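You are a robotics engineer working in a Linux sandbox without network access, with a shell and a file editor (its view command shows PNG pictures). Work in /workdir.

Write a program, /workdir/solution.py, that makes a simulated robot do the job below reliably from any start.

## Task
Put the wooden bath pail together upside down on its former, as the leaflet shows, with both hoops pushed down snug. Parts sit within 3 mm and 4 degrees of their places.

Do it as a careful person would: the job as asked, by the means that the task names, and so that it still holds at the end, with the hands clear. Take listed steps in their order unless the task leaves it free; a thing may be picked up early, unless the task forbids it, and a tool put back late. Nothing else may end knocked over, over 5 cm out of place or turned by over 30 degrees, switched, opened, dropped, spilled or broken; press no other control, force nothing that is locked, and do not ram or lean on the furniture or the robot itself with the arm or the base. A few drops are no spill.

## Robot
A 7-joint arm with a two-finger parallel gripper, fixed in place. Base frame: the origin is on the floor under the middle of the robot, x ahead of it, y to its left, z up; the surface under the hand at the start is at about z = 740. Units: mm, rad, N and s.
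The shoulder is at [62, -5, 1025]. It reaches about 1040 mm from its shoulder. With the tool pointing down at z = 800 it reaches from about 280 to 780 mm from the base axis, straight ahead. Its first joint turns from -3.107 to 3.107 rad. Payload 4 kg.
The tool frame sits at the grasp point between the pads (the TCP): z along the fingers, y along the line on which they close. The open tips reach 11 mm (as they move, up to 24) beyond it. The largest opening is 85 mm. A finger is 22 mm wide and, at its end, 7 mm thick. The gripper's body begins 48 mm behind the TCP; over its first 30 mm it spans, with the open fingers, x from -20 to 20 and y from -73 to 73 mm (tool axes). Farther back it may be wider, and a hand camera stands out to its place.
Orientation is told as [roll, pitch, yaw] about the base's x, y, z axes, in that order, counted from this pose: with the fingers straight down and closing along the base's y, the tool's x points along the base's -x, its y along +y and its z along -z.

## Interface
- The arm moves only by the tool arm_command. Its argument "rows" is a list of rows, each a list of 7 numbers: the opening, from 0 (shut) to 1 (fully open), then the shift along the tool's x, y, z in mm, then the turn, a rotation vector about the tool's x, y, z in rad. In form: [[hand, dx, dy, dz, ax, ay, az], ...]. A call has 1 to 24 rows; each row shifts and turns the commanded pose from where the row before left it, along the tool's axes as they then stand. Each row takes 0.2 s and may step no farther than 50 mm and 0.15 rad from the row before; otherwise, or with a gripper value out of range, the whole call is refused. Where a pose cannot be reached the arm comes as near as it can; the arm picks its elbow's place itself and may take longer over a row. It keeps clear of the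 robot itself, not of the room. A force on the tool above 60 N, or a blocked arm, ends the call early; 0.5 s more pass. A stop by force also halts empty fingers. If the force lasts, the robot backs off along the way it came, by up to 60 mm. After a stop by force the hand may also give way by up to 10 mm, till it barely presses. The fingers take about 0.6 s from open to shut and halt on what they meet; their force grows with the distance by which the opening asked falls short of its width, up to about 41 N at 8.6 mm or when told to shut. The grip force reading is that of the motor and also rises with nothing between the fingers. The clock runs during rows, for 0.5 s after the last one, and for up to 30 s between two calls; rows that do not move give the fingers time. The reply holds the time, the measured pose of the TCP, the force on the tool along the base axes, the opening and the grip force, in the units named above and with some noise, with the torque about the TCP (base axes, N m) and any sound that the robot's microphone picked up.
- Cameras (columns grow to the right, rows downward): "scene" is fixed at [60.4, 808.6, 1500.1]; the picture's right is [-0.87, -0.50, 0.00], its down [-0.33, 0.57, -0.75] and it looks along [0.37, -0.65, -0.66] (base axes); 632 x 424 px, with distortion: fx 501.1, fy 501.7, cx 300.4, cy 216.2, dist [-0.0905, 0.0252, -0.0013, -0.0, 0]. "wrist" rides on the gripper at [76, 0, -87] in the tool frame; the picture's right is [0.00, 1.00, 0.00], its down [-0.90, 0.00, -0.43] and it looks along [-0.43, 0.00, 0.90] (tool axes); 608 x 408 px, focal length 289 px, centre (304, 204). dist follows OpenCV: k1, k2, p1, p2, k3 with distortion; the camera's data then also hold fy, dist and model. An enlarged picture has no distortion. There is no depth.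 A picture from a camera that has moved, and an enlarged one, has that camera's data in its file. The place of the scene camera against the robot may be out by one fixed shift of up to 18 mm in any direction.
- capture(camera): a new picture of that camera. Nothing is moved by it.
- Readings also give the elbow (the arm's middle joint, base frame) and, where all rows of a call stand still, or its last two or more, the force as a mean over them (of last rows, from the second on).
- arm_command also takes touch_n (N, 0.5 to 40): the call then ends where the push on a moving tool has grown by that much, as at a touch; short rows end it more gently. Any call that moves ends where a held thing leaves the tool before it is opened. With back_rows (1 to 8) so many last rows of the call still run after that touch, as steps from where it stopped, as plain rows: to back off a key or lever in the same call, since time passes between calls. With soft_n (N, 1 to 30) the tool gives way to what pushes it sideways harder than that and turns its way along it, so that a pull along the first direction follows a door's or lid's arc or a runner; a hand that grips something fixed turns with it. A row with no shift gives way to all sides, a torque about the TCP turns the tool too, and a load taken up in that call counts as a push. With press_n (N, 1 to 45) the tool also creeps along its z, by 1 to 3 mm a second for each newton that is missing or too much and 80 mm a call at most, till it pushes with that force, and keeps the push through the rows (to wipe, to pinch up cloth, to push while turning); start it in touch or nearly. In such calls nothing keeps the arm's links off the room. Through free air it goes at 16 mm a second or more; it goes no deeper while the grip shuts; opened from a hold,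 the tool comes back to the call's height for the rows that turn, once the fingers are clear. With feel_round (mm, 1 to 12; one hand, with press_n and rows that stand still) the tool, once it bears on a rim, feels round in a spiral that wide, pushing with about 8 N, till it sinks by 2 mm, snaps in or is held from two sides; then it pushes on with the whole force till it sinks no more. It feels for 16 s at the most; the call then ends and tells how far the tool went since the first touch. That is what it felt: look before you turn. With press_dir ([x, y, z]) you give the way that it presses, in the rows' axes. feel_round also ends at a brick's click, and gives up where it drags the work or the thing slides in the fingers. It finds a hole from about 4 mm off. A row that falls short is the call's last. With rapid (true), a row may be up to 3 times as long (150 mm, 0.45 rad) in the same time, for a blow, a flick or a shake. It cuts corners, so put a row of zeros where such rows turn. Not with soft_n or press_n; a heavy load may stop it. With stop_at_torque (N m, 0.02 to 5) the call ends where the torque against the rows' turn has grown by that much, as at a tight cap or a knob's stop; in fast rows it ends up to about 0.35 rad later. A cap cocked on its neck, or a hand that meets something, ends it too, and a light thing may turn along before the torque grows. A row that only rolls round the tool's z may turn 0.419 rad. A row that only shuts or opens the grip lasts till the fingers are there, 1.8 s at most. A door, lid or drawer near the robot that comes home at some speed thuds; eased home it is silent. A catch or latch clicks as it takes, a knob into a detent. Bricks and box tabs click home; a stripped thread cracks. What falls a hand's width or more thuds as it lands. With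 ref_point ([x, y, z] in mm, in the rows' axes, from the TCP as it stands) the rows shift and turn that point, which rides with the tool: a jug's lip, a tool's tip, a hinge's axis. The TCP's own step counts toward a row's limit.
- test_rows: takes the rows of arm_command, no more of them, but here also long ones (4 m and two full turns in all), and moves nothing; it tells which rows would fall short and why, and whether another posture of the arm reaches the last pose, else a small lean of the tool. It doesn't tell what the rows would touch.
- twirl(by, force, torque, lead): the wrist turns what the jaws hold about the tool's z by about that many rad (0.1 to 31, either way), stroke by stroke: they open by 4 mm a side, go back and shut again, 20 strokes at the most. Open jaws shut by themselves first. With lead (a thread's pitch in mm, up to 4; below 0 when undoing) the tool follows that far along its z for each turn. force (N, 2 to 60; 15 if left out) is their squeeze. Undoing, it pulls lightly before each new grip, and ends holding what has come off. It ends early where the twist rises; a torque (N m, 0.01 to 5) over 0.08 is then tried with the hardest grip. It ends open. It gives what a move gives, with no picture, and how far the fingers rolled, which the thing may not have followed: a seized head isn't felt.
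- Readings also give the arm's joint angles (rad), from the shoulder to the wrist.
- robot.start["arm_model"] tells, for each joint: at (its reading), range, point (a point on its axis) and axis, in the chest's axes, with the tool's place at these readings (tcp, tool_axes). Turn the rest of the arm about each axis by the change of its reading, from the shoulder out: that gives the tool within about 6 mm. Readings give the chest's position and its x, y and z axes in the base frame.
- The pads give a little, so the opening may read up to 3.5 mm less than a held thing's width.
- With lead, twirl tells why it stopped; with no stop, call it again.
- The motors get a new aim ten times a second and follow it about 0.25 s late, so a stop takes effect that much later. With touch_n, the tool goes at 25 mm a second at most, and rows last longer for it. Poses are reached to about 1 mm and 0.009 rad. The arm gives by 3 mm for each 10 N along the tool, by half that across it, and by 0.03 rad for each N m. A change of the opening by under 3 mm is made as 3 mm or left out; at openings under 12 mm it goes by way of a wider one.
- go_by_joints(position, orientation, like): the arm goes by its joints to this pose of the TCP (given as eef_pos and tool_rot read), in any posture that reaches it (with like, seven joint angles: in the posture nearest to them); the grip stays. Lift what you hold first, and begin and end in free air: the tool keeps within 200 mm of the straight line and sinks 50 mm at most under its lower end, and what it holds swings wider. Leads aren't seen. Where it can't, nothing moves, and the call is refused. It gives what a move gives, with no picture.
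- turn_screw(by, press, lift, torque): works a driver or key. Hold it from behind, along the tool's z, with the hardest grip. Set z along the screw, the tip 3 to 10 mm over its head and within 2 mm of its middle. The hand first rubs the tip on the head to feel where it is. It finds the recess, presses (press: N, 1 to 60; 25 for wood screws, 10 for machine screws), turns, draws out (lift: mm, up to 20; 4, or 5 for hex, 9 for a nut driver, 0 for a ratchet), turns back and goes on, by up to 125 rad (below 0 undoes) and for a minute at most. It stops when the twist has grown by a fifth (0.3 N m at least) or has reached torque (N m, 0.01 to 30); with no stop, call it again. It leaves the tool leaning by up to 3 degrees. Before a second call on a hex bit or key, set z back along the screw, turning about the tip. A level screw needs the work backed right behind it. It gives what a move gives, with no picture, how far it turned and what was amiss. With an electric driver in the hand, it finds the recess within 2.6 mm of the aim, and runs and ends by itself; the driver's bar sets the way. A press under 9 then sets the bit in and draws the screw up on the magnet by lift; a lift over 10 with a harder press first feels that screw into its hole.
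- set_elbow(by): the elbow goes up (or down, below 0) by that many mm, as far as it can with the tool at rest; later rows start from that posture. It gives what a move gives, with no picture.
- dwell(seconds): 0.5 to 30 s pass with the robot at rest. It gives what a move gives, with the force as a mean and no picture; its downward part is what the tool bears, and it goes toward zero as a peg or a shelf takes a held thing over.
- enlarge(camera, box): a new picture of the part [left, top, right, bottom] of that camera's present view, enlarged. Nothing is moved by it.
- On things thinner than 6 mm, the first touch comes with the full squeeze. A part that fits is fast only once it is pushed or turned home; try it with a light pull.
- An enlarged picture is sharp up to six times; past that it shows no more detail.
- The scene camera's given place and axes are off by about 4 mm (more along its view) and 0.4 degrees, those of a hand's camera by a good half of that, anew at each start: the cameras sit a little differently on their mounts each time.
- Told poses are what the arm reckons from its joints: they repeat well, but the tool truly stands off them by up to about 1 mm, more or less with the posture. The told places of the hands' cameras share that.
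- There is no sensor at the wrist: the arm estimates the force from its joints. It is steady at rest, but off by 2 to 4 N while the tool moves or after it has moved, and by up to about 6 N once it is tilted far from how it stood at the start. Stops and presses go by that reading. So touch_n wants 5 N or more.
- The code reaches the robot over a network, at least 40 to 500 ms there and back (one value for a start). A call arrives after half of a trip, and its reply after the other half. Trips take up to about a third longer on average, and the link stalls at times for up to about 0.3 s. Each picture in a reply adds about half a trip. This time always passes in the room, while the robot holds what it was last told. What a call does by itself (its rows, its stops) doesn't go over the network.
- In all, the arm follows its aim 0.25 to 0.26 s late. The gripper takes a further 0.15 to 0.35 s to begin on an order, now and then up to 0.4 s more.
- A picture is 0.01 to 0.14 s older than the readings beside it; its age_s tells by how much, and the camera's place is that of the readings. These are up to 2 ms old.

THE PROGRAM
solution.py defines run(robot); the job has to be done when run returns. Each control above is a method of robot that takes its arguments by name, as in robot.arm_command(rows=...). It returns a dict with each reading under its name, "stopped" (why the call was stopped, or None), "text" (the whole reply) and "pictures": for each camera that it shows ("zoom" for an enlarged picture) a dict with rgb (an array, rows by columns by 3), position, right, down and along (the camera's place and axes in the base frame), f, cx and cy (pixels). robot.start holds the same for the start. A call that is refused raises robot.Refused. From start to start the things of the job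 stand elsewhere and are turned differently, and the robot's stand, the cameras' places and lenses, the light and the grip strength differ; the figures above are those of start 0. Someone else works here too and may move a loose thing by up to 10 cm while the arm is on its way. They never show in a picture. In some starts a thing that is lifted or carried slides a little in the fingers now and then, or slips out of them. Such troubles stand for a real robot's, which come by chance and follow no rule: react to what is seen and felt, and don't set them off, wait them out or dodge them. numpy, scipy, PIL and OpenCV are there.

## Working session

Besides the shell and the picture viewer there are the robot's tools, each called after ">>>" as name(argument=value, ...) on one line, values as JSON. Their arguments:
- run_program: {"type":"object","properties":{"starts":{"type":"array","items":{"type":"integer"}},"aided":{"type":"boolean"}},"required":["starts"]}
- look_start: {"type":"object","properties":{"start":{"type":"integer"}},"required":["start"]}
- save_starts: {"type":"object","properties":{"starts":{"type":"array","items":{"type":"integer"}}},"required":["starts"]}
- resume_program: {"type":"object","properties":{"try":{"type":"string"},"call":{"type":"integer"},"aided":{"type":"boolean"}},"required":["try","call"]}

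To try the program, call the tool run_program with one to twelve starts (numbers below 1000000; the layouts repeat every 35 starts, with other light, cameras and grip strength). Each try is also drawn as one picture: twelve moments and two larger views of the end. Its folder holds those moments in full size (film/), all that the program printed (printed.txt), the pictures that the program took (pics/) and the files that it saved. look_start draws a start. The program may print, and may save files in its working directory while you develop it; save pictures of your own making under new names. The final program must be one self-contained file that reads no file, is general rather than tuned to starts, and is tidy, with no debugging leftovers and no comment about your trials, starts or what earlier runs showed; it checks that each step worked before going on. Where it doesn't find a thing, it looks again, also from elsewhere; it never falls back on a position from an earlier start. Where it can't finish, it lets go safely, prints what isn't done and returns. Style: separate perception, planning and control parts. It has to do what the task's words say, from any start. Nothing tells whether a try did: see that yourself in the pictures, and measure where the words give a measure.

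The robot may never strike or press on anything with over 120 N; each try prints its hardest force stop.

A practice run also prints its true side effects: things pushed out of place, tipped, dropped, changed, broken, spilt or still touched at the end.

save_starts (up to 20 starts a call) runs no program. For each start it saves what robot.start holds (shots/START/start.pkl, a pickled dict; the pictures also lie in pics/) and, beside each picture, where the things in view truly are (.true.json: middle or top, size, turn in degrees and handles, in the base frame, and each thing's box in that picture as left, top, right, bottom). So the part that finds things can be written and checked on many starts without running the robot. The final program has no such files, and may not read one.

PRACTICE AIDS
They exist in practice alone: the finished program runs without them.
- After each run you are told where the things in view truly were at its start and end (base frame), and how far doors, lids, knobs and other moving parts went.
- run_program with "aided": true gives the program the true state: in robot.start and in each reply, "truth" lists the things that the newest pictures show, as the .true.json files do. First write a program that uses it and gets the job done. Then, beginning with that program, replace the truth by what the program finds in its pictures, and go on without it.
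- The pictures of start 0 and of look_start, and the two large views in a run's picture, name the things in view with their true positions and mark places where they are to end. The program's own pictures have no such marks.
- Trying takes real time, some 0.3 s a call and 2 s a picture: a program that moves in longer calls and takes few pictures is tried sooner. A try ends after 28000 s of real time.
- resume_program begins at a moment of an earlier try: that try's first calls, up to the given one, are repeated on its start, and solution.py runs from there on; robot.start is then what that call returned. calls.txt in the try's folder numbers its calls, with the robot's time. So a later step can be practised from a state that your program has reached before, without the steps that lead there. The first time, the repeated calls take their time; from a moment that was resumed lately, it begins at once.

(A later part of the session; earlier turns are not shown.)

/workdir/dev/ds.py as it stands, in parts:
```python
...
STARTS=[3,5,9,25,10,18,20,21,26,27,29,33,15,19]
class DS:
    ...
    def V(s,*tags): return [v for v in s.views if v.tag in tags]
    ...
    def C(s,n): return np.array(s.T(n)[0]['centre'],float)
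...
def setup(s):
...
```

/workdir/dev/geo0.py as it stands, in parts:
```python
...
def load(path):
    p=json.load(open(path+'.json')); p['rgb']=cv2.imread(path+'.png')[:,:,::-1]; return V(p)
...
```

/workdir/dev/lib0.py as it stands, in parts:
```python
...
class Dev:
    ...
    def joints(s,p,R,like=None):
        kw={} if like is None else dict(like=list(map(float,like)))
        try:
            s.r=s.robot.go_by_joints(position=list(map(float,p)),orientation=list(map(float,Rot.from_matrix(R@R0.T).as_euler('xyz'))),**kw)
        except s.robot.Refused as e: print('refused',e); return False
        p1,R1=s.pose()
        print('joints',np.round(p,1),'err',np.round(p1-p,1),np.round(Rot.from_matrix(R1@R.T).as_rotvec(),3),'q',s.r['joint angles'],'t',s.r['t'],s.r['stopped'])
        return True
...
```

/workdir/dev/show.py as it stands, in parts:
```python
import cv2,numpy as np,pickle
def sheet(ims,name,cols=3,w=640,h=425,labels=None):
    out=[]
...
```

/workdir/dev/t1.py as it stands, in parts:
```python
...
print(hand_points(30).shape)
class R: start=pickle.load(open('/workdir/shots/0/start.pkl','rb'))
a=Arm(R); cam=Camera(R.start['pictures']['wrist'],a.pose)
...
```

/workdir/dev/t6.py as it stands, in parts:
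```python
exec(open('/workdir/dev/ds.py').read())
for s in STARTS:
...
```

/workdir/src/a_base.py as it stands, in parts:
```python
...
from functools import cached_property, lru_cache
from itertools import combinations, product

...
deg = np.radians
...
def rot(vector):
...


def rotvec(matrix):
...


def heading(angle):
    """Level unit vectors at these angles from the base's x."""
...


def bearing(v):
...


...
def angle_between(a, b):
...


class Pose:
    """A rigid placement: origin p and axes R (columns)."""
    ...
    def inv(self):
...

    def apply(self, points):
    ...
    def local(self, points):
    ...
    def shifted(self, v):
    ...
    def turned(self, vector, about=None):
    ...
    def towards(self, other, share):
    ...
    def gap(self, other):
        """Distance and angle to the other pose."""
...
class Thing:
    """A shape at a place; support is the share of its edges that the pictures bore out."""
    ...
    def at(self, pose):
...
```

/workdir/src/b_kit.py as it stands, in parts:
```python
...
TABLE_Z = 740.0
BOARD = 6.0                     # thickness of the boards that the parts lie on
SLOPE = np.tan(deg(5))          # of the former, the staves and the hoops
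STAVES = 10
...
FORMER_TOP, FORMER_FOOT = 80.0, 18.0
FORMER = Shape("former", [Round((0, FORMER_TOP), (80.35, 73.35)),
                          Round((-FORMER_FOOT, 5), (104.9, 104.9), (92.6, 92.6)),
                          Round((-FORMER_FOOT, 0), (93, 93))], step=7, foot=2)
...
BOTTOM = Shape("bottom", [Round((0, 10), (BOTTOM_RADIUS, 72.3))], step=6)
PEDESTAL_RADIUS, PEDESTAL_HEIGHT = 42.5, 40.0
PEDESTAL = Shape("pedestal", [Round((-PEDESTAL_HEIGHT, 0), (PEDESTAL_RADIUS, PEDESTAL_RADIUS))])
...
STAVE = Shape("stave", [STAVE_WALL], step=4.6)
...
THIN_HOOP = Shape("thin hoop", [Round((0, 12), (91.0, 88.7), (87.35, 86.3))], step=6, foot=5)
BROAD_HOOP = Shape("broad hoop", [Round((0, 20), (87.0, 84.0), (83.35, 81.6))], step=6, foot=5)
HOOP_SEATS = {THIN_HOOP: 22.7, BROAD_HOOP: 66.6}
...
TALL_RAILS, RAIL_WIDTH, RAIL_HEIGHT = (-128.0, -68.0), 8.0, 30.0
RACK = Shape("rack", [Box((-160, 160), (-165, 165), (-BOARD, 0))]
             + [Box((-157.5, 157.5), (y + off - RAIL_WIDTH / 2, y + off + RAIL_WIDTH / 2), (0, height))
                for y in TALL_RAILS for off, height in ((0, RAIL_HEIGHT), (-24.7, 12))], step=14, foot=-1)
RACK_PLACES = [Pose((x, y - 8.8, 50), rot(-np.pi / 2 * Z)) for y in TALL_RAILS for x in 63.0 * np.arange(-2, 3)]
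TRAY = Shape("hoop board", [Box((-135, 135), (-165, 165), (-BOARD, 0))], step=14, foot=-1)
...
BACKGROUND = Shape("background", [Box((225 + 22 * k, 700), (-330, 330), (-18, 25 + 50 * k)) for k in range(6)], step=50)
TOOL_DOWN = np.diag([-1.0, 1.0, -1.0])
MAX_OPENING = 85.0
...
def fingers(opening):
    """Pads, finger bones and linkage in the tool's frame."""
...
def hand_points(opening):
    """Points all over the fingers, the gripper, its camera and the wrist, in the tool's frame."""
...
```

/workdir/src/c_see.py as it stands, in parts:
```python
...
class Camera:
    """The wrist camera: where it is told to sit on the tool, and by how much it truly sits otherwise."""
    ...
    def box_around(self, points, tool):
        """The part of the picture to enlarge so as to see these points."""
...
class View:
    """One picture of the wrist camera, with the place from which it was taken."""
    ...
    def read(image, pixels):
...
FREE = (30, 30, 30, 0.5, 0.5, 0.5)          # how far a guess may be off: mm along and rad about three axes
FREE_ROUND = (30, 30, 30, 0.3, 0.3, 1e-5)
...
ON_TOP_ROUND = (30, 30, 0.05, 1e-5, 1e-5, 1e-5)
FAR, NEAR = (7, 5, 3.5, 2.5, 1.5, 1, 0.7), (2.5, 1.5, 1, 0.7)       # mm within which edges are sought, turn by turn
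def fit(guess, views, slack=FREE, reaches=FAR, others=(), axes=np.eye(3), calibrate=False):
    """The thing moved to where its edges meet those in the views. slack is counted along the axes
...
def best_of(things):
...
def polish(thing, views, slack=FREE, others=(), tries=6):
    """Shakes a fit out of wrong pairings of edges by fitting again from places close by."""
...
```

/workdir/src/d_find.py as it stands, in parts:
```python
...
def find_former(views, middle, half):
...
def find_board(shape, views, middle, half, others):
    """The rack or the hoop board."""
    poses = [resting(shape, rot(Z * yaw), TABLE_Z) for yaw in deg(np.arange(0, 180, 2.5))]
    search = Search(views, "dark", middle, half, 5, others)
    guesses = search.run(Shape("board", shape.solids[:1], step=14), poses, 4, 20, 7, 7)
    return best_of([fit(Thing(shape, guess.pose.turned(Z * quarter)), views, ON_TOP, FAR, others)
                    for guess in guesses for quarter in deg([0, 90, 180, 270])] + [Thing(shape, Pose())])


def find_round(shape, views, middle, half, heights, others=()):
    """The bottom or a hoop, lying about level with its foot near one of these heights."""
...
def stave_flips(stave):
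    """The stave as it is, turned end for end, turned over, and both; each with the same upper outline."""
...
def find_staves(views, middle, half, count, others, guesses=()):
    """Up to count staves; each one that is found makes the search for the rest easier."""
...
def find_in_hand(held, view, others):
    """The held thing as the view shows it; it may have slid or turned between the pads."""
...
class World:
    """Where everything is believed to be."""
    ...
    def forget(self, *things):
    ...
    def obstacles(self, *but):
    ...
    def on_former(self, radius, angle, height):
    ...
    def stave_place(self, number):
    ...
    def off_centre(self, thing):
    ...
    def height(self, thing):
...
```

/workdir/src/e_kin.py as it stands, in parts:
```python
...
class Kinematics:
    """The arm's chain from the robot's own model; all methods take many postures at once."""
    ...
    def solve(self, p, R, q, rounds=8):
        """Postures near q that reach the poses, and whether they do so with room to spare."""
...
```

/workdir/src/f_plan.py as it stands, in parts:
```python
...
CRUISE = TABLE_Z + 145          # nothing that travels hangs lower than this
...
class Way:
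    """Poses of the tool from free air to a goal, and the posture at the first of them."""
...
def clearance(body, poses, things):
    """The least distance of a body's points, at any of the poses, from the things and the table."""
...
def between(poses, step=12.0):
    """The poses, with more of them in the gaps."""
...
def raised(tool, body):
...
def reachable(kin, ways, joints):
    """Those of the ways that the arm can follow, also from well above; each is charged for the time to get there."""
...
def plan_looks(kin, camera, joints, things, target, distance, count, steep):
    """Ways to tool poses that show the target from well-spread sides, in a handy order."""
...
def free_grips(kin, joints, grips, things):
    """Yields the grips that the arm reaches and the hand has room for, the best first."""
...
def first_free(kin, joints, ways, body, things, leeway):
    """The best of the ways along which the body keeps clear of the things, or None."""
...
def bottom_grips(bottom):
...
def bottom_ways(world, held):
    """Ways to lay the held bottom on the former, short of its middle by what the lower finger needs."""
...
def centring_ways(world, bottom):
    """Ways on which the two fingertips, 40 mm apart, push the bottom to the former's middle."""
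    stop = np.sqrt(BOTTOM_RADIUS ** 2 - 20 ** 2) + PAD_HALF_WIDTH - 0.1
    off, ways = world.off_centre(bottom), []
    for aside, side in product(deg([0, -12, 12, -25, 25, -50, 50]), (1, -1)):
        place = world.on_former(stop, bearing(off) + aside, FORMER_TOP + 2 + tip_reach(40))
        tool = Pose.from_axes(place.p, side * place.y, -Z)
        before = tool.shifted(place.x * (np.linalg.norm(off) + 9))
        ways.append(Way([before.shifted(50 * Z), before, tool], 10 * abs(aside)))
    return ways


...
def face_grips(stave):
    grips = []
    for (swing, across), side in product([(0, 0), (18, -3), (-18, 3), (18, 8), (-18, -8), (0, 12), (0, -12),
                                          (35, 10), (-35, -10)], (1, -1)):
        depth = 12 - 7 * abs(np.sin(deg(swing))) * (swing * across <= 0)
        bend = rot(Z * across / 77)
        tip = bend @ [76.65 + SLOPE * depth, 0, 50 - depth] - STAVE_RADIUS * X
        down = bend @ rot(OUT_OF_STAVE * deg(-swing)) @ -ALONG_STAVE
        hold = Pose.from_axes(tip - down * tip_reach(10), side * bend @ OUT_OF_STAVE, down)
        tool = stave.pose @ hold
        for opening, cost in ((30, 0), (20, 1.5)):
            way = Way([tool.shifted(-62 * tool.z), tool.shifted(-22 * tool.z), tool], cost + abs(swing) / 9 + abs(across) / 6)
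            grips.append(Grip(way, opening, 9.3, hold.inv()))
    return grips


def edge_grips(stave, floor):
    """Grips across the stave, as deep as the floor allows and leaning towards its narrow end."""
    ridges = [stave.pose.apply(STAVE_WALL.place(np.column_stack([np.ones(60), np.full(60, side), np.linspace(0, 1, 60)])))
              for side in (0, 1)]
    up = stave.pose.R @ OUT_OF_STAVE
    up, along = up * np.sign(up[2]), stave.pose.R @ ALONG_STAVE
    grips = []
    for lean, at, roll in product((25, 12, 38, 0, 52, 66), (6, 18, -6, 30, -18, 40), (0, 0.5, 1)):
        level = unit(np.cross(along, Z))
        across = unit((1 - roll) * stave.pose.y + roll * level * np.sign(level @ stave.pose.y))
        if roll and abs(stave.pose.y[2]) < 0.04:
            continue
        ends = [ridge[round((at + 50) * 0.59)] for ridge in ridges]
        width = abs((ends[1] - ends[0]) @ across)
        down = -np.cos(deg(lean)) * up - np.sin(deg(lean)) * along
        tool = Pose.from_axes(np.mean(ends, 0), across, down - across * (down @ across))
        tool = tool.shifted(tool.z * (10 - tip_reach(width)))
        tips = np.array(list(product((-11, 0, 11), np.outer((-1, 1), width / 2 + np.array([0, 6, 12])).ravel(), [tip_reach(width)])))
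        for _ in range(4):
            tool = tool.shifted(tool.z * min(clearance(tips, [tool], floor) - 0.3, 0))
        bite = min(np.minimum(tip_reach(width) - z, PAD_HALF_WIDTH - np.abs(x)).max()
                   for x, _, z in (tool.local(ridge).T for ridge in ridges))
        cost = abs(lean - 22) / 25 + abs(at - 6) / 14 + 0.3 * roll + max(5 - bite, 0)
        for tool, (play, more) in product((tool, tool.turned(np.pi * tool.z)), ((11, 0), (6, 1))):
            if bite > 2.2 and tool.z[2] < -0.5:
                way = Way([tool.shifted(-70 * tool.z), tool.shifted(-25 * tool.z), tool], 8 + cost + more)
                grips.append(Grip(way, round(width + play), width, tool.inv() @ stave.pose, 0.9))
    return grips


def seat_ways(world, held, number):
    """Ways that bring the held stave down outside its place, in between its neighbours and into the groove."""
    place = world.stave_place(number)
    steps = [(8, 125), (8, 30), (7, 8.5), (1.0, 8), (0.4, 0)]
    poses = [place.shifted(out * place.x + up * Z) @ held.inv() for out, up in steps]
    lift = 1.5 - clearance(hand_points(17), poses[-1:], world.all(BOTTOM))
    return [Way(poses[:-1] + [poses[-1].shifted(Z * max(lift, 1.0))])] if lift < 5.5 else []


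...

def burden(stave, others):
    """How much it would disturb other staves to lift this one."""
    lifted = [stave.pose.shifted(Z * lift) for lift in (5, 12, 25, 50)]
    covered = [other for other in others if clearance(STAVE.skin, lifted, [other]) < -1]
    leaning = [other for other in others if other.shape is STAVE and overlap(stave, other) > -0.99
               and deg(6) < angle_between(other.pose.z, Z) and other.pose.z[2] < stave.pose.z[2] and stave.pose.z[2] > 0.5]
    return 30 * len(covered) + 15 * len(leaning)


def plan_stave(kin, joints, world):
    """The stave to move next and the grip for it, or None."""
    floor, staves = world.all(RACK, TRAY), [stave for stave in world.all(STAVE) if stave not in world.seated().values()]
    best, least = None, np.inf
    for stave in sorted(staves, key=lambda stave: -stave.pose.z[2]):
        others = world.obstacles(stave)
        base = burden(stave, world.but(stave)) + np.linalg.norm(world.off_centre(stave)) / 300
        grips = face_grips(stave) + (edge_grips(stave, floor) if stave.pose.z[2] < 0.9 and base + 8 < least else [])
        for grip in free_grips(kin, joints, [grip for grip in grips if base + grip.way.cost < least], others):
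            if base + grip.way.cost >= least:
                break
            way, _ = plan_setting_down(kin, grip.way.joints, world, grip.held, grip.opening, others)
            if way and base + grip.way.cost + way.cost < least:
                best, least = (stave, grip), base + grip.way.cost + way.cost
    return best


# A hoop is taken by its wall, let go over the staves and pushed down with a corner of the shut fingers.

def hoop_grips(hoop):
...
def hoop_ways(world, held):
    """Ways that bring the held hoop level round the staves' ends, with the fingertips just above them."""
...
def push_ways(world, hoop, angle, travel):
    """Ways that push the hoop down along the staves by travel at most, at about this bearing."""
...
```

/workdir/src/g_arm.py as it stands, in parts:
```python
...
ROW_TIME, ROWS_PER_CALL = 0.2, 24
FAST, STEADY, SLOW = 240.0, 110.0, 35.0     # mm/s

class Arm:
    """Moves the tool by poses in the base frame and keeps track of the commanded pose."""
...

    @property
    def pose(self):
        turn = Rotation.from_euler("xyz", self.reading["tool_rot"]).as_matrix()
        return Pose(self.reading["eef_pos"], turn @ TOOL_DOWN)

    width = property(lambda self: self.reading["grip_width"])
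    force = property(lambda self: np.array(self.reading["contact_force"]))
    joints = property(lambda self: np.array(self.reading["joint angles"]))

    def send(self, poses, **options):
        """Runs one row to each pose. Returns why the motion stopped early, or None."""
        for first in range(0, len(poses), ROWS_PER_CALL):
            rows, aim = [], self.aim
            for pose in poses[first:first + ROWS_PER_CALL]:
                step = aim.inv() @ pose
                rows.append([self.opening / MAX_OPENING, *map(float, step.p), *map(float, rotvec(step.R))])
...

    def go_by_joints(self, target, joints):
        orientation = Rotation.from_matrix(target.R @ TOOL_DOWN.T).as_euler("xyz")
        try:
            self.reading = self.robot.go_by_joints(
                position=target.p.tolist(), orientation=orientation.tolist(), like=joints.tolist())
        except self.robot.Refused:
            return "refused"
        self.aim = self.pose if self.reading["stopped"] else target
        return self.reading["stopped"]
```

```bash
cd /workdir && python3 - <<'E'
p='src/f_plan.py'; s=open(p).read()
s=s.replace("depth = 12 - 7 * abs(np.sin(deg(swing))) * (swing * across <= 0)","depth = 12 - 10 * abs(np.sin(deg(swing)))")
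s=s.replace("76.65 + SLOPE","76.25 + SLOPE")
s=s.replace("tool], 8 + cost + more)","tool], cost + more)")
a=s.index('def seat_ways'); b=s.index('def burden')
s=s[:a]+'''def plan_seating(kin, joints, world, held, others):
    """The way that brings the held stave down outside the next place, between its neighbours and into the groove."""
    seated = world.seated()
    place = world.stave_place(min(set(range(STAVES)) - set(seated)))
    steps = [(8, 125), (8, 30), (7, 8.5), (1.0, 8), (0.4, 0)]
    poses = [place.shifted(out * place.x + up * Z) @ held.inv() for out, up in steps]
    lift = 1.5 - clearance(hand_points(17), poses[-1:], world.all(BOTTOM))
    poses[-1] = poses[-1].shifted(Z * max(lift, 1.0))
    strays = [thing for thing in others if thing.shape not in (FORMER, BOTTOM) and thing not in seated.values()]
    if lift > 5.5 or clearance(held.apply(STAVE.skin), between(poses), strays) < 0:
        return None
    return first_free(kin, joints, [Way(poses)], hand_points(17), others, 0.5)


def plan_standing(kin, joints, world, held, opening, others):
    """The way that stands the held stave on the rack with its hollow side against a tall rail."""
    rack, ways = world.one(RACK), []
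    for rail, side, x in product(TALL_RAILS, (1, -1), np.arange(-126, 127, 21)):
        place = rack.pose @ Pose((x, rail + side * 9.7, 50.8), rot(Z * side * np.pi / 2))
        place = place.turned(place.y * deg(2), place.apply(-20 * Z))
        steps = [(5, 60), (3, 15), (0, 14), (0, 0)]
        ways.append(Way([place.shifted(out * place.x + up * Z) @ held.inv() for out, up in steps], abs(x) / 100))
    hand, stave = hand_points(opening), held.apply(STAVE.skin)
    loose = [thing for thing in others if thing is not rack]
    for way in reachable(kin, ways, joints):
        back = way.goal.shifted(-45 * way.goal.z)
        if (clearance(hand, [way.goal], others) > 5
                and clearance(stave, between([raised(way.poses[0], stave), way.poses[0], way.goal]), loose) > 5
                and clearance(hand, between([raised(way.goal, hand), way.goal, back, raised(back, hand)], 25), others) > 5):
            return way
    return None


'''+s[b:]
a=s.index('def plan_stave'); b=s.index('# A hoop is taken')
s=s[:a]+'''def plan_stave(kin, joints, world, staves):
    """Which of the staves to move next and the grip for it, or None."""
    options = []
    for stave in staves:
        cost = burden(stave, world.but(stave)) + np.linalg.norm(world.off_centre(stave)) / 300 - stave.pose.z[2]
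        options += [(cost, stave, "seat"), (cost + 8, stave, "stand by edges"), (cost + 20, stave, "stand by faces")]
    for _, stave, aim in sorted(options, key=lambda option: option[0]):
        others = world.obstacles(stave)
        grips = edge_grips(stave, world.all(RACK, TRAY)) if aim == "stand by edges" else face_grips(stave)
        for grip in islice(free_grips(kin, joints, grips, others), 30):
            if (plan_seating(kin, joints, world, grip.held, others) if aim == "seat"
                    else plan_standing(kin, grip.way.joints, world, grip.held, grip.opening, others)):
                return stave, grip
    return None


'''+s[b:]
open(p,'w').write(s)
p='src/a_base.py'; s=open(p).read()
s=s.replace("combinations, product","combinations, islice, product")
open(p,'w').write(s)
p='src/g_arm.py'; s=open(p).read()
a=s.index('    def go_by_joints')
s=s[:a]+'''    def raise_elbow(self):
        """Brings the elbow back on top when it has wandered to one side."""
        if abs(self.joints[2]) > 0.5:
            try:
                self.reading = self.robot.set_elbow(by=150)
            except self.robot.Refused:
                return
            self.aim = self.pose

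    def go_by_joints(self, target, joints):
        orientation = Rotation.from_matrix(target.R @ TOOL_DOWN.T).as_euler("xyz")
        try:
            self.reading = self.robot.go_by_joints(
                position=target.p.tolist(), orientation=orientation.tolist(), like=joints.tolist())
        except self.robot.Refused:
            return "refused"
        self.aim = self.pose if self.reading["stopped"] else target
        return self.reading["stopped"]


class Setback(Exception):
    """A step did not go as it should."""


class Hand:
    """Travels clear of things, takes hold and lets go, and takes pictures with the wrist camera."""

    def __init__(self, robot, world):
        self.robot, self.world, self.arm = robot, world, Arm(robot)
        self.camera = Camera(robot.start["pictures"]["wrist"], self.arm.pose)
        self.load = None        # the held thing, in the tool's frame
        self.width = 0.0        # what the jaws read when they took it

    @property
    def body(self):
        points = hand_points(round(self.arm.opening if self.load is None else self.width))
        return points if self.load is None else np.vstack([points, self.load.pose.apply(self.load.shape.skin)])

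    @property
    def held(self):
        return self.load.at(self.arm.pose @ self.load.pose)

    def check(self, stopped):
        """Raises a setback if the load is gone or the motion stopped early."""
        if self.load is not None and (self.arm.width < self.width - 2.5 or "left the tool" in (stopped or "")):
            name, self.load = self.load.shape.name, None
            raise Setback(f"the {name} slipped out of the fingers")
        if stopped:
            raise Setback(stopped)

    def move(self, *legs, **options):
        self.check(self.arm.move(*legs, **options))

    def travel(self, way):
        """Goes up, over and down to the way's first pose, and comes to rest there."""
        arm, body, goal = self.arm, self.body, way.poses[0]
        if arm.aim.apply(body)[:, 2].min() > CRUISE - 10:
            arm.raise_elbow()
        up, over = raised(arm.aim, body), raised(goal, body)
        ends, _ = arm.kin.solve(np.array([up.p, over.p]), np.array([up.R, over.R]), np.array([arm.joints, way.joints]))
        background = [Thing(BACKGROUND, former.pose) for former in self.world.all(FORMER)]
        for floor in CRUISE + np.array([0, 60, 130]):
            swing = arm.kin.swing(up, over, *ends, body[::6], floor)
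            if clearance(body[::6], swing[2:-2:2], background) > 0:
                break
        speed = FAST if self.load is None else CARRY
        stopped = arm.move((speed, up), (speed, *swing[1:]), (speed, over), (speed, goal), (speed, goal))
        if stopped == "fell short" and arm.pose.apply(body)[:, 2].min() > CRUISE - 10:
            stopped = (arm.move((speed, arm.aim.shifted(60 * Z))) or arm.go_by_joints(over.shifted(60 * Z), ends[1])
                       or arm.move((speed, goal), (speed, goal)))
        self.check(stopped)

    def picture(self, points):
        """A view from where the hand is, enlarged to the points."""
        box = self.camera.box_around(points, self.arm.pose)
        if box[2] - box[0] < 0.9 * self.camera.size[0]:
            picture = self.robot.enlarge(camera="wrist", box=box)["pictures"]["zoom"]
        else:
            picture = self.robot.capture(camera="wrist")["pictures"]["wrist"]
        return View(picture, self.camera, self.arm.width)

    def look(self, target, radius, distance, count, steep=deg(28)):
        """Views of the surroundings of the target from several sides."""
        target, views = np.array(target, float), []
        ring = np.vstack([target + radius * heading(deg(np.arange(0, 360, 30))) + up * Z for up in (-35, 35)])
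        self.arm.opening = MAX_OPENING
        for farther in (0, 90, 180):
            for way in plan_looks(self.arm.kin, self.camera, self.arm.joints, self.world.obstacles(), target,
                                  distance + farther, count - len(views), steep):
                self.travel(way)
                views.append(self.picture(ring))
            if len(views) >= count:
                break
        if not views:
            raise Setback("there is no place to look from")
        return views

    def take(self, thing, grip, shift, closing=(0,)):
        """Goes in from the way's first pose, corrected by shift, and grips the thing."""
        *_, before, goal = poses = [shift @ pose for pose in grip.way.poses]
        self.move((STEADY, *poses[1:-1]), (STEADY, before))
        self.move((SLOW, goal), touch_n=14)
        for opening in closing:
            self.arm.grip(opening, 3 if opening else 4)
        if abs(self.arm.width - grip.width) > 2.5:
            self.release(grip.opening, before)
            raise Setback(f"the jaws missed the {thing.shape.name}")
        self.world.forget(thing)
        self.load, self.width = thing.at(grip.held), self.arm.width
        self.move((SLOW, goal.shifted(14 * Z)), (STEADY, raised(goal, self.body)))

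    def release(self, opening, *back):
        """Opens the jaws, backs off through the poses and rises."""
        self.load = None
        self.arm.grip(opening, 4)
        self.move((2 * SLOW, *back), (STEADY, raised(back[-1], self.body)))
'''
s=s.replace("FAST, STEADY, SLOW = 240.0, 110.0, 35.0 ","FAST, CARRY, STEADY, SLOW = 240.0, 180.0, 110.0, 35.0 ")
open(p,'w').write(s)
E
cat > src/h_job.py <<'E'


# =============================================================================================
# The job
# =============================================================================================

TABLE_MIDDLE, TABLE_HALF = np.array([580.0, 80.0]), np.array([280.0, 560.0])    # where things are sought
MOST_STEPS = 70


class Job:
    """Does the next step that is still open, as long as there is one."""

    def __init__(self, robot):
        self.world = World()
        self.hand = Hand(robot, self.world)
        self.arm, self.kin = self.hand.arm, self.hand.arm.kin
        self.calibrated = False
        self.snug = set()       # the hoops that have been pushed home
        self.doubts = []        # places where things may no longer be as believed

    # Seeing

    def overview(self):
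        spots = sorted([(560, 320, 750), (560, -170, 750)], key=lambda spot: abs(spot[1] - self.arm.pose.p[1]))
        return [view for spot in spots for view in self.hand.look(spot, 330, 480, 2, deg(16))]

    def survey(self):
        """Finds the former, the boards, the bottom and the hoops anywhere on the table."""
        world, views = self.world, self.overview()
        former = find_former(views, TABLE_MIDDLE, TABLE_HALF)
        close = self.hand.look(former.pose.apply(60 * Z), 112, 290, 4)
        former = fit(former, close, ON_TOP_ROUND, (9, *FAR, 0.7), calibrate=True)
        if former.support < SURE_ROUND:
            raise Setback("the former is not found")
        world.put(former)
        for shape in (RACK, TRAY):
            world.put(find_board(shape, views, TABLE_MIDDLE, TABLE_HALF, world.things))
        for shape in (BOTTOM, THIN_HOOP, BROAD_HOOP):
            self.seek_round(shape, views, TABLE_MIDDLE, TABLE_HALF)
        self.calibrated = True

    def seek_round(self, shape, views, middle, half):
        """Notes the bottom or a hoop if the views show it."""
        world = self.world
        world.forget(world.one(shape))
        heights = [TABLE_Z + BOARD + PEDESTAL_HEIGHT] if shape is BOTTOM else []
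        thing = find_round(shape, views, middle, half, heights + [TABLE_Z + BOARD / 2], world.things)
        return world.put(thing) if thing.support > 0.3 else None

    def locate(self, shape):
        """The bottom or a hoop, seen from close by; it is sought farther off if it is not where it was."""
        world = self.world
        for _ in range(2):
            thing = world.one(shape) or self.seek_round(shape, self.overview(), TABLE_MIDDLE, TABLE_HALF)
            if thing is None:
                break
            views = self.hand.look(thing.pose.p + 10 * Z, 115, 290, 3)
            seen = polish(fit(thing, views, FREE_ROUND, FAR[1:], world.but(thing)), views, FREE_ROUND, world.but(thing))
            if seen.support > SURE_ROUND:
                return world.put(seen)
            world.forget(thing)
        raise Setback(f"the {shape.name} is not found")

    def review_staves(self, middle, radius, count=3, guesses=()):
        """Checks the staves about a place against new views and looks for those that are missing."""
        world = self.world
        views = self.hand.look((*middle[:2], 775), radius + 50, 230 + radius, count, deg(24))
        near = [stave for stave in world.all(STAVE) if np.linalg.norm((stave.pose.p - middle)[:2]) < radius]
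        for stave in near:
            seen = polish(fit(stave, views, FREE, FAR[2:], world.but(stave)), views, FREE, world.but(stave), 2)
            if stave.pose.z[2] < 0.9:
                seen = best_of([seen] + [fit(flip, views, FREE, FAR[1:], world.but(stave)) for flip in stave_flips(seen)])
            world.forget(stave)
            if seen.support > SURE_STAVE:
                world.put(seen)
        world.things += find_staves(views, middle[:2], radius, STAVES - len(world.all(STAVE)), world.things, guesses)
        return views

    def confirm(self, thing):
        """From the hand's place over the thing: by how much it lies off where it was believed to be."""
        view = self.hand.picture(thing.pose.apply(thing.shape.skin))
        slack = (2, 2, 0.3, 0.02, 0.02, 0.04) if thing.shape is STAVE else (1, 1, 0.2, 0.003, 0.003, 1e-5)
        seen = fit(thing, [view], slack, FAR[2:], self.world.but(thing))
        distance, turn = seen.pose.gap(thing.pose)
        if seen.support < 0.35 or distance > 3.5 or turn > deg(5):
            self.doubts.append(thing.pose.p)
            raise Setback(f"the {thing.shape.name} is not where it was")
        return seen.pose @ thing.pose.inv()

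    def check_load(self, *also):
        """Sees how the held thing sits in the fingers. Returns the view, which also shows these things."""
        hand, held = self.hand, self.hand.held
        view = hand.picture(np.vstack([thing.pose.apply(thing.shape.skin) for thing in (held, *also)]))
        seen = find_in_hand(held, view, self.world.things)
        hand.load = seen.at(view.tool.inv() @ seen.pose)
        return view

    # Doing

    def pick(self, thing, grip, closing=(0,)):
        self.arm.opening = grip.opening
        self.hand.travel(grip.way)
        self.hand.take(thing, grip, self.confirm(thing), closing)

    def need(self, plan, what):
        if plan is None:
            raise Setback(f"there is no way to {what}")
        return plan

    def lay_bottom(self):
        world, hand = self.world, self.hand
        bottom = self.locate(BOTTOM)
        world.put(Thing(PEDESTAL, Pose(bottom.pose.p)))
        grip = self.need(next(free_grips(self.kin, self.arm.joints, bottom_grips(bottom), world.obstacles(bottom)), None),
                         "take the bottom")
        self.pick(bottom, grip, (38, 24, 14, 0))

        def plan():
            return self.need(first_free(self.kin, self.arm.joints, bottom_ways(world, hand.load.pose), hand_points(22),
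                                        world.obstacles(), 0.3), "lay the bottom down")

        hand.travel(plan())
        self.check_load(world.one(FORMER))
        way = plan()
        hand.travel(way)
        hand.move((STEADY, way.poses[1]))
        self.arm.move((SLOW, way.goal), touch_n=8)
        world.put(hand.held)
        hand.release(22, self.arm.aim.shifted(-35 * way.goal.z))
        self.locate(BOTTOM)

    def centre_bottom(self):
        world, hand = self.world, self.hand
        bottom = world.one(BOTTOM)
        way = self.need(first_free(self.kin, self.arm.joints, centring_ways(world, bottom), hand_points(40),
                                   world.obstacles(bottom), 1.0), "centre the bottom")
        self.arm.opening = 40
        hand.travel(way)
        hand.move((STEADY, way.poses[1]), (SLOW / 1.5, way.goal), (SLOW, way.goal))
        back = way.goal.towards(way.poses[1], 0.6)
        hand.move((SLOW, back), (STEADY, raised(back, hand.body)))
        world.put(bottom.at(bottom.pose.shifted(-world.off_centre(bottom))))
        self.locate(BOTTOM)

    def move_stave(self):
        """Puts one more stave on the former, or stands one up on the rack."""
        world, hand = self.world, self.hand
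        loose = [stave for stave in world.all(STAVE) if stave not in world.seated().values()]
        stave, grip = self.need(plan_stave(self.kin, self.arm.joints, world, loose), "take a stave")
        if stave.pose.z[2] < 0.995 and stave not in self.fresh:
            self.review_staves(stave.pose.p, 65)
            self.fresh = world.all(STAVE)
            return
        self.fresh = []
        self.pick(stave, grip)

        def plan():
            seat = plan_seating(self.kin, self.arm.joints, world, hand.load.pose, world.obstacles())
            return seat, self.need(seat or plan_standing(self.kin, self.arm.joints, world, hand.load.pose, grip.opening,
                                                         world.obstacles()), "set the stave down")

        hand.travel(plan()[1])
        self.check_load()
        seat, way = plan()
        hand.travel(way)
        hand.move((STEADY, way.poses[1]))
        hand.move((SLOW, *way.poses[2:]), touch_n=9)
        placed = world.put(hand.held.at(hand.held.pose.shifted(-2.5 * Z if seat else -0.8 * Z)))
        back = way.goal.shifted(-(20 if seat else 45) * way.goal.z)
        hand.release(17 if seat else grip.opening, back)
        if not seat:
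            self.review_staves(placed.pose.p, 50, 2)
            return
        self.arm.opening = 45
        hand.move((STEADY, way.goal.shifted(75 * Z)), (STEADY, way.goal.shifted(75 * Z)))
        view = hand.picture(placed.pose.apply(STAVE.skin))
        placed = world.put(fit(placed, [view], (1.5, 1.5, 1.0, 0.015, 0.015, 0.03), NEAR, world.but(placed)), placed)
        if placed.support < SURE_STAVE or placed not in world.seated().values():
            self.review_staves(placed.pose.p, 65)

    def find_more_staves(self):
        rack = self.world.one(RACK)
        guesses = [Thing(STAVE, rack.pose @ place) for place in RACK_PLACES]
        self.review_staves(rack.pose.apply((-20, -50, 0)), 200, 4, guesses)
        if len(self.world.all(STAVE)) < STAVES:
            views = self.overview()
            self.world.things += find_staves(views, TABLE_MIDDLE, TABLE_HALF, STAVES - len(self.world.all(STAVE)), self.world.things)

    def lay_hoop(self, shape):
        world, hand = self.world, self.hand
        hoop = self.locate(shape)
        grip = self.need(next(free_grips(self.kin, self.arm.joints, hoop_grips(hoop), world.obstacles(hoop)), None),
                         f"take the {shape.name}")
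        self.pick(hoop, grip)

        def plan():
            return self.need(first_free(self.kin, self.arm.joints, hoop_ways(world, hand.load.pose), hand_points(14),
                                        world.obstacles(), 0.3), f"lay the {shape.name} on")

        hand.travel(plan())
        self.check_load()
        way = plan()
        hand.travel(way)
        hand.move((STEADY, way.poses[1]))
        self.arm.move((SLOW, way.goal), touch_n=8)
        hand.release(14, self.arm.aim.shifted(20 * Z))
        world.put(Thing(shape, world.on_former(0, 0, HOOP_SEATS[shape] + 3)))
        self.locate(shape)

    def push_hoop(self, shape):
        world, hand = self.world, self.hand
        hoop = world.one(shape)
        self.arm.opening = 0
        for angle in bearing(hoop.pose.z) + deg([180, 0, 90, 270]):
            way = self.need(first_free(self.kin, self.arm.joints, push_ways(world, hoop, angle, 12), hand_points(0),
                                       [thing for thing in world.obstacles() if thing.shape is BACKGROUND], -20), "push")
            hand.travel(way)
            hand.move((STEADY, way.poses[1]), (SLOW, way.poses[2]))
            self.arm.move((SLOW / 2, way.goal), touch_n=15)
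            hand.move((2 * SLOW, way.poses[1]), (STEADY, way.poses[0]))
        self.locate(shape)
        self.snug.add(shape)

    # Deciding

    def next_step(self):
        """What is still to do, and the action that goes towards it; None once the pail is done."""
        world = self.world
        if not self.calibrated:
            return "finding the parts", self.survey
        if self.doubts:
            place = self.doubts.pop()
            return "finding the parts", lambda: self.review_staves(place, 130)
        bottom = world.one(BOTTOM)
        if bottom is None or abs(world.height(bottom) - FORMER_TOP) > 4 or np.linalg.norm(world.off_centre(bottom)) > 60:
            return "the bottom", self.lay_bottom
        if np.linalg.norm(world.off_centre(bottom)) > 1.2 and not world.seated():
            return "the bottom", self.centre_bottom
        if len(world.seated()) < STAVES:
            return "the staves", self.move_stave if len(world.all(STAVE)) == STAVES else self.find_more_staves
        for shape in HOOP_SEATS:
            hoop = world.one(shape)
            if hoop is None or np.linalg.norm(world.off_centre(hoop)) > 8:
                return f"the {shape.name}", lambda: self.lay_hoop(shape)
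            if shape not in self.snug:
                return f"the {shape.name}", lambda: self.push_hoop(shape)
        return None

    def recover(self):
        arm = self.arm
        if self.hand.load is not None:
            self.world.put(self.hand.held)
            self.hand.load = None
            arm.grip(self.hand.width + 10, 4)
        arm.move((2 * SLOW, arm.aim.shifted(-20 * arm.aim.z)), (STEADY, raised(arm.aim, self.hand.body)))
        self.doubts.append(arm.aim.p)

    def run(self):
        self.fresh, setbacks = [], 0
        for _ in range(MOST_STEPS):
            step = self.next_step()
            if step is None or setbacks > 6:
                break
            try:
                step[1]()
            except Setback as setback:
                print(f"Setback with {step[0]}: {setback}")
                setbacks += 1
                self.recover()
        self.arm.move((STEADY, self.arm.aim.shifted(40 * Z)))
        print("The pail is together." if step is None else f"Not done: {step[0]} and what comes after.")


def run(robot):
    Job(robot).run()
E
cat > dev/trace.py <<'E'


# ---- development trace
import pickle as _pk, time as _tm, traceback as _tb
_LOG=open('trace.txt','w'); _J=[None]; _TR=[[]]; _VIEWS=[]
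np.set_printoptions(suppress=True,precision=1,linewidth=200)
def _log(*a):
    j=_J[0]; print(f"{j.arm.reading['t']:.0f}" if j else '',*a,file=_LOG,flush=True)
def _d(t):
    if t is None: return 'None'
    s=f"{t.shape.name}{t.pose.p} t{np.degrees(angle_between(t.pose.z,Z)):.1f} s{t.support:.2f}"
    if t.shape is STAVE: s+=f" y{np.degrees(bearing(t.pose.x)):.0f}"+(' up' if t.pose.x[2]>0.3 else ' hollow' if t.pose.x[2]<-0.3 else '')
    key={'stave':'pail stave','thin hoop':'thin','broad hoop':'broad','bottom':'bottom','former':'former'}.get(t.shape.name)
    c=t.pose.apply([0,0,{'thin hoop':6,'broad hoop':10,'bottom':5,'former':31}.get(t.shape.name,0)])
    T=[x for x in _TR[0] if key and key in x['name']]
    if T:
        x=min(T,key=lambda x:np.linalg.norm(c-x['centre'])); s+=f" |e{c-x['centre']} t{x['tilt']} y{x['yaw']:.0f}"
    return s
class _Robot:
    def __init__(s,r): s._r=r; s.start=r.start; s.Refused=r.Refused; s.n=0
    def __getattr__(s,k):
        f=getattr(s._r,k)
        def g(**kw):
            r=f(**kw); s.n+=1
            if r.get('truth') and r.get('pictures'): _TR[0]=r['truth']
            if r.get('stopped'): _log('  STOP',s.n,k,r['stopped'][:70],r['eef_pos'],r['contact_force'],r['grip_width'])
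            if k in('set_elbow','go_by_joints'): _log('  ',k,_J[0].arm.joints.round(2).tolist(),'->',r['joint angles'])
            return r
        return g
def _wrap(cls,name,after=None,before=None):
    f=getattr(cls,name) if cls else globals()[name]
    def g(*a,**k):
        if before: before(*a,**k)
        r=f(*a,**k)
        if after: after(r,*a,**k)
        return r
    if cls: setattr(cls,name,g)
    else: globals()[name]=g
_steps=[n for n in ('survey','lay_bottom','centre_bottom','move_stave','find_more_staves','lay_hoop','push_hoop','recover','review_staves','shove') if hasattr(Job,n)]
for _n in _steps: _wrap(Job,_n,before=lambda j,*a,_n=_n,**k:_log('==',_n,'call',j.hand.robot.n,'pic',len(_VIEWS),f'cpu{_tm.process_time():.0f}'))
_wrap(World,'put',after=lambda r,*a,**k:_log('  put',_d(r)))
_wrap(None,'find_staves',after=lambda r,*a,**k:[_log('  found',_d(t)) for t in r])
_wrap(None,'find_in_hand',after=lambda r,h,v,o:_log('  inhand',_d(r),'d',v.tool.R.T@(r.pose.p-h.pose.p),np.degrees(v.tool.R.T@rotvec(r.pose.R@h.pose.R.T))))
_wrap(Job,'confirm',after=lambda r,j,t:_log('  confirm',_d(t.at(r@t.pose)),'d',(r@t.pose).p-t.pose.p))
_wrap(Hand,'take',before=lambda h,t,g,*a:_log('  take',f'open{g.opening} w{g.width:.1f} cost{g.way.cost:.1f} z',(100*g.way.goal.z).round(),'at',g.held.inv().p),after=lambda r,h,*a:_log('  holding',h.width,h.arm.width))
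_wrap(Setback,'__init__',before=lambda s,m:_log('  SETBACK',m))
_wrap(Hand,'picture',after=lambda v,h,p:_VIEWS.append(dict(rgb=cv2.imencode('.png',v.colour.astype(np.uint8))[1],told=(v.told.p,v.told.R),f=v.focal,c=v.centre,w=h.arm.width,truth=_TR[0],
    cam=(h.camera.told.p,h.camera.told.R,h.camera.error.p,h.camera.error.R),load=h.load and (h.load.shape.name,h.load.pose.p,h.load.pose.R),
    world=[(t.shape.name,t.pose.p,t.pose.R) for t in h.world.things],q=h.arm.joints)))
def run(robot):
    j=Job(_Robot(robot)); _J[0]=j
    try: j.run()
    except Exception: _log(_tb.format_exc()); print(_tb.format_exc()[-600:])
    _pk.dump(_VIEWS,open('views.pkl','wb')); print('t',round(j.arm.reading['t']),'calls',j.hand.robot.n,'pics',len(_VIEWS),'cpu',round(_tm.process_time()))
E
cat > dev/t8.py <<'E'
exec(open('/workdir/dev/ds.py').read())
st=pickle.load(open('/workdir/shots/0/start.pkl','rb')); kin=Kinematics(st); q=np.array(st['joint angles'])
import os
for s in eval(sys.argv[1]):
    fn=f'/workdir/dev/w{s}.pkl'
    if not os.path.exists(fn):
        d=setup(s); tr=find_board(TRAY,d.V('over'),(580,80),(280,560),[d.f,d.r])
        S=find_staves(d.V('rack','over'),d.r.pose.p[:2]-[40,0],(200,270),10,[d.f,d.r,d.h],[Thing(STAVE,d.r.pose@p) for p in RACK_PLACES])
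        b=find_round(BOTTOM,d.V('disc'),d.C('bottom')[:2],30,[786]); h=find_round(BROAD_HOOP,d.V('broad'),d.C('broad')[:2],30,[746])
        print('tray',(tr.pose.p-d.C('hoop board'))[:2])
        pickle.dump([(t.shape.name,t.pose.p,t.pose.R) for t in [d.f,d.r,d.h,tr,b,h]+S],open(fn,'wb'))
    SH={x.name:x for x in (FORMER,RACK,TRAY,THIN_HOOP,BROAD_HOOP,BOTTOM,STAVE)}
    w=World(); w.things=[Thing(SH[n],Pose(p,R)) for n,p,R in pickle.load(open(fn,'rb'))]
    t=time.time(); b=w.one(BOTTOM); w.put(Thing(PEDESTAL,Pose(b.pose.p)))
    g=next(free_grips(kin,q,bottom_grips(b),w.obstacles(b)),None); w.forget(b)
    o=[s,'B',g and round(g.way.cost,1),g and bool(first_free(kin,q,bottom_ways(w,g.held),hand_points(22),w.obstacles(),0.3))]
    w.put(Thing(BOTTOM,w.on_former(0,0,80)))
    for k in range(18):
        L=[x for x in w.all(STAVE) if x not in w.seated().values()]
        if not L: break
        r=plan_stave(kin,q,w,L)
        if not r: o.append(f'STUCK{len(L)}'); break
        x,g=r; w.forget(x); a=plan_seating(kin,q,w,g.held,w.obstacles()); way=a or plan_standing(kin,q,w,g.held,g.opening,w.obstacles())
        y=w.put(Thing(STAVE,(way.goal@g.held).shifted(-Z*(3 if a else 0.8))))
        o.append(('s' if a else f'[{"E" if g.width>30 else "F"}{np.degrees(angle_between(x.pose.z,Z)):.0f} c{g.way.cost:.1f} {w.one(RACK).pose.local(y.pose.p)[:2].round()}]')+(f'{np.degrees(angle_between(x.pose.z,Z)):.0f}' if a and x.pose.z[2]<0.99 else ''))
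    for sh in HOOP_SEATS:
        h=w.one(sh); g=next(free_grips(kin,q,hoop_grips(h),w.obstacles(h)),None); w.forget(h)
        o+=['H',g and round(g.way.cost,1),g and bool(first_free(kin,q,hoop_ways(w,g.held),hand_points(14),w.obstacles(),0.3))]
    print(*o,f'{time.time()-t:.0f}s',flush=True)
E
timeout 560 python3 dev/t8.py STARTS
```

```text
tray [2.26 1.75]
3 B 0.2 True s s s s s s s s STUCK2 H 0.1 True H 0.2 True 2s
tray [-1.07  1.04]
5 B 0.4 True s s s s s s s [E73 c0.5 [-105.  -78.]] s STUCK2 H 0.1 True H 0.4 True 3s
tray [0.35 2.05]
9 B 0.5 True s s s s s s s [E80 c2.2 [ -63. -138.]] s STUCK2 H 0.1 True H 0.2 True 4s
tray [0.89 2.77]
25 B 0.3 True s s s s s s s s s28 STUCK1 H 0.3 True H 0.2 True 2s
tray [-0.3  -0.02]
10 B 0.4 True s s s s s s s s STUCK2 H 0.1 True H 1.9 True 2s
tray [-0.21  1.73]
18 B 0.4 True s s s s s s s s s STUCK1 H 0.1 True H 0.2 True 2s
tray [ 1.12 -0.69]
20 B 0.4 True s s s s s s s [E62 c1.1 [   0. -138.]] s [E96 c6.5 [-126. -118.]] s STUCK1 H 1.4 True H 0.2 True 3s
tray [-0.96  1.19]
21 B 0.4 True s s s s s s s s STUCK2 H 0.1 True H 0.2 True 3s
tray [-0.12 -0.02]
26 B 0.2 True s s s s [E16 c0.3 [  -0. -138.]] s s s s STUCK2 H 0.2 True H 0.1 True 2s
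tray [-0.22  0.18]
27 B 0.4 True s s s s s s s s s STUCK1 H 2.6 True H 2.7 True 3s
tray [0.37 0.09]
29 B 0.2 True s s s s s s STUCK4 H 1.4 True H 0.1 True 3s
tray [-0.38  1.05]
33 B 0.5 True s s s s s s s [E77 c2.3 [   0. -138.]] s [E79 c0.3 [   0. -138.]] s STUCK1 H 0.1 True H 0.2 True 3s
tray [-0.62  1.42]
15 B 0.3 True s s s s s s s s s STUCK1 H 1.4 True H 2.7 True 2s
tray [0.27 0.46]
19 B 0.4 True s s s s s s s s s STUCK1 H 2.7 True H 0.2 True 2s
```

```bash
cd /workdir && cat > dev/t9.py <<'E'
exec(open('/workdir/dev/ds.py').read())
st=pickle.load(open('/workdir/shots/0/start.pkl','rb')); kin=Kinematics(st); q=np.array(st['joint angles'])
SH={x.name:x for x in (FORMER,RACK,TRAY,THIN_HOOP,BROAD_HOOP,BOTTOM,STAVE)}
for s in STARTS:
    w=World(); w.things=[Thing(SH[n],Pose(p,R)) for n,p,R in pickle.load(open(f'/workdir/dev/w{s}.pkl','rb'))]
    w.forget(*[x for x in w.all(STAVE) if x.pose.z[2]>0.9])
    for x in w.all(STAVE):
        G=edge_grips(x,w.all(RACK,TRAY)); F=list(free_grips(kin,q,G,w.obstacles(x)))
        print(s,w.one(RACK).pose.local(x.pose.p),'up' if x.pose.x[2]>0 else 'hollow',f'tilt{np.degrees(angle_between(x.pose.z,Z)):.0f} roll{np.degrees(x.pose.y[2]):.0f} low{x.pose.apply(STAVE.skin)[:,2].min():.1f}',len(G),len(F),sum(bool(plan_standing(kin,q,w,g.held,g.opening,w.obstacles(x))) for g in F[:6]))
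E
python3 dev/t9.py
```

```text
3 [-74.25   0.48  12.56] hollow tilt88 roll-2 low746.3 144 0 0
3 [-152.35    4.8     6.01] hollow tilt95 roll-1 low745.7 80 0 0
5 [-124.05    7.81   16.92] up tilt84 roll4 low753.2 360 12 0
5 [122.3   26.4   17.31] up tilt73 roll3 low744.8 432 174 5
5 [-92.27 -11.76   6.76] hollow tilt94 roll0 low746.1 120 8 0
9 [-33.99  15.75  14.4 ] up tilt80 roll6 low746.6 360 104 0
9 [ 70.43 -18.68   5.83] hollow tilt95 roll0 low745.6 104 6 0
9 [-129.09   16.55    5.68] hollow tilt95 roll2 low745.3 60 12 0
25 [-145.93   -1.31    5.88] hollow tilt95 roll-1 low745.4 112 0 0
25 [-151.24 -129.03   44.58] up tilt28 roll-6 low742.9 412 124 6
10 [177.36  14.91   7.91] up tilt86 roll-21 low739.1 116 0 0
10 [116.48  52.29   6.91] hollow tilt95 roll7 low746.0 92 0 0
18 [-166.18   14.23    4.8 ] hollow tilt101 roll0 low739.7 108 0 0
20 [-78.24 -17.98   6.17] hollow tilt96 roll1 low745.1 68 6 1
20 [-166.45  -41.04   22.37] up tilt62 roll-6 low740.2 432 156 6
20 [ 224.52 -192.76   -1.4 ] hollow tilt94 roll-2 low737.6 0 0 0
21 [ 166.7  -186.55   10.12] up tilt86 roll26 low739.6 80 14 0
21 [-105.02    1.61    5.5 ] hollow tilt96 roll1 low744.7 52 4 0
26 [-153.33  -25.06    5.42] hollow tilt95 roll-1 low744.8 96 0 0
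26 [-80.98  49.77   5.46] hollow tilt94 roll1 low744.6 60 0 0
27 [-49.68  12.14  15.62] up tilt74 roll0 low745.6 144 24 0
29 [65.04 67.31 15.02] up tilt96 roll3 low744.4 288 0 0
29 [129.76 -33.51   4.86] up tilt85 roll-15 low738.3 12 0 0
29 [-51.15 -14.93  11.27] hollow tilt88 roll1 low745.2 144 8 0
29 [-139.24  -15.7     6.87] hollow tilt95 roll-2 low746.3 332 0 0
33 [-71.09  -3.83  21.17] up tilt77 roll0 low753.6 144 26 0
33 [-25.62 -10.77  15.49] up tilt79 roll-8 low746.2 384 148 4
33 [-91.48  66.71   6.95] hollow tilt95 roll2 low746.5 120 6 0
15 [-136.94  -16.99    5.54] hollow tilt94 roll-2 low744.6 80 0 0
19 [-85.93  -8.56   5.62] hollow tilt95 roll1 low745.2 72 0 0
```

```bash
cd /workdir && cat > dev/t10.py <<'E'
exec(open('/workdir/dev/ds.py').read())
st=pickle.load(open('/workdir/shots/0/start.pkl','rb')); kin=Kinematics(st); q=np.array(st['joint angles'])
SH={x.name:x for x in (FORMER,RACK,TRAY,THIN_HOOP,BROAD_HOOP,BOTTOM,STAVE)}
s=int(sys.argv[1])
w=World(); w.things=[Thing(SH[n],Pose(p,R)) for n,p,R in pickle.load(open(f'/workdir/dev/w{s}.pkl','rb'))]
w.forget(*[x for x in w.all(STAVE) if x.pose.z[2]>0.9])
x=w.all(STAVE)[int(sys.argv[2])]; print(x.pose.p,x.pose.z)
G=edge_grips(x,w.all(RACK,TRAY)); R=reachable(kin,[g.way for g in G],q); print(len(G),len(R))
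for g in sorted(G,key=lambda g:g.way.cost)[:16:2]:
    h=hand_points(g.opening); print(round(g.way.cost,1),g.way in R,g.opening,g.way.goal.z,g.held.inv().p,[(t.shape.name,round(clearance(h,[g.way.goal],[t]),1)) for t in w.obstacles(x) if clearance(h,[g.way.goal],[t])<4], bool(plan_standing(kin,q,w,g.held,g.opening,w.obstacles(x))))
E
python3 dev/t10.py 19 0
```

```text
[639.5  454.22 751.61] [ 0.57 -0.82 -0.08]
72 0
2.5 False 63 [-0.44  0.65 -0.62] [-13.37  -0.    22.03] [('former', np.float64(2.5)), ('rack', np.float64(-2.6)), ('thin hoop', np.float64(2.1)), ('hoop board', np.float64(2.5)), ('bottom', np.float64(2.5)), ('broad hoop', np.float64(2.5)), ('background', np.float64(2.5))] True
3.4 False 64 [-0.44  0.65 -0.62] [-12.32  -0.    10.09] [('former', np.float64(2.6)), ('rack', np.float64(-2.7)), ('thin hoop', np.float64(2.6)), ('hoop board', np.float64(2.6)), ('bottom', np.float64(2.6)), ('broad hoop', np.float64(2.6)), ('background', np.float64(2.6))] True
3.5 False 58 [-0.44  0.65 -0.62] [-13.37  -0.    22.03] [('former', np.float64(1.8)), ('rack', np.float64(-3.0)), ('thin hoop', np.float64(1.3)), ('hoop board', np.float64(1.8)), ('bottom', np.float64(1.8)), ('broad hoop', np.float64(1.8)), ('background', np.float64(1.8))] True
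3.6 False 63 [-0.34  0.51 -0.79] [-17.39  -0.    18.29] [('rack', np.float64(-0.4))] True
3.7 False 58 [-0.44  0.65 -0.62] [-13.37  -0.    22.03] [('former', np.float64(-2.2)), ('rack', np.float64(-3.0)), ('thin hoop', np.float64(-2.2)), ('hoop board', np.float64(-2.2)), ('bottom', np.float64(-2.2)), ('broad hoop', np.float64(-2.2)), ('background', np.float64(-2.2))] True
4.2 False 64 [-0.44  0.65 -0.62] [-11.26  -0.    -1.84] [('former', np.float64(2.5)), ('rack', np.float64(-2.7)), ('thin hoop', np.float64(2.5)), ('hoop board', np.float64(2.5)), ('bottom', np.float64(2.5)), ('broad hoop', np.float64(2.5)), ('background', np.float64(2.5))] False
4.4 False 57 [-0.44  0.65 -0.62] [-14.43   0.    33.96] [('former', np.float64(1.7)), ('rack', np.float64(-2.9)), ('thin hoop', np.float64(1.7)), ('hoop board', np.float64(1.7)), ('bottom', np.float64(1.7)), ('broad hoop', np.float64(1.7)), ('background', np.float64(1.7))] True
4.5 False 62 [-0.34  0.51 -0.79] [-18.45  -0.    30.2 ] [('rack', np.float64(-0.6))] True
```

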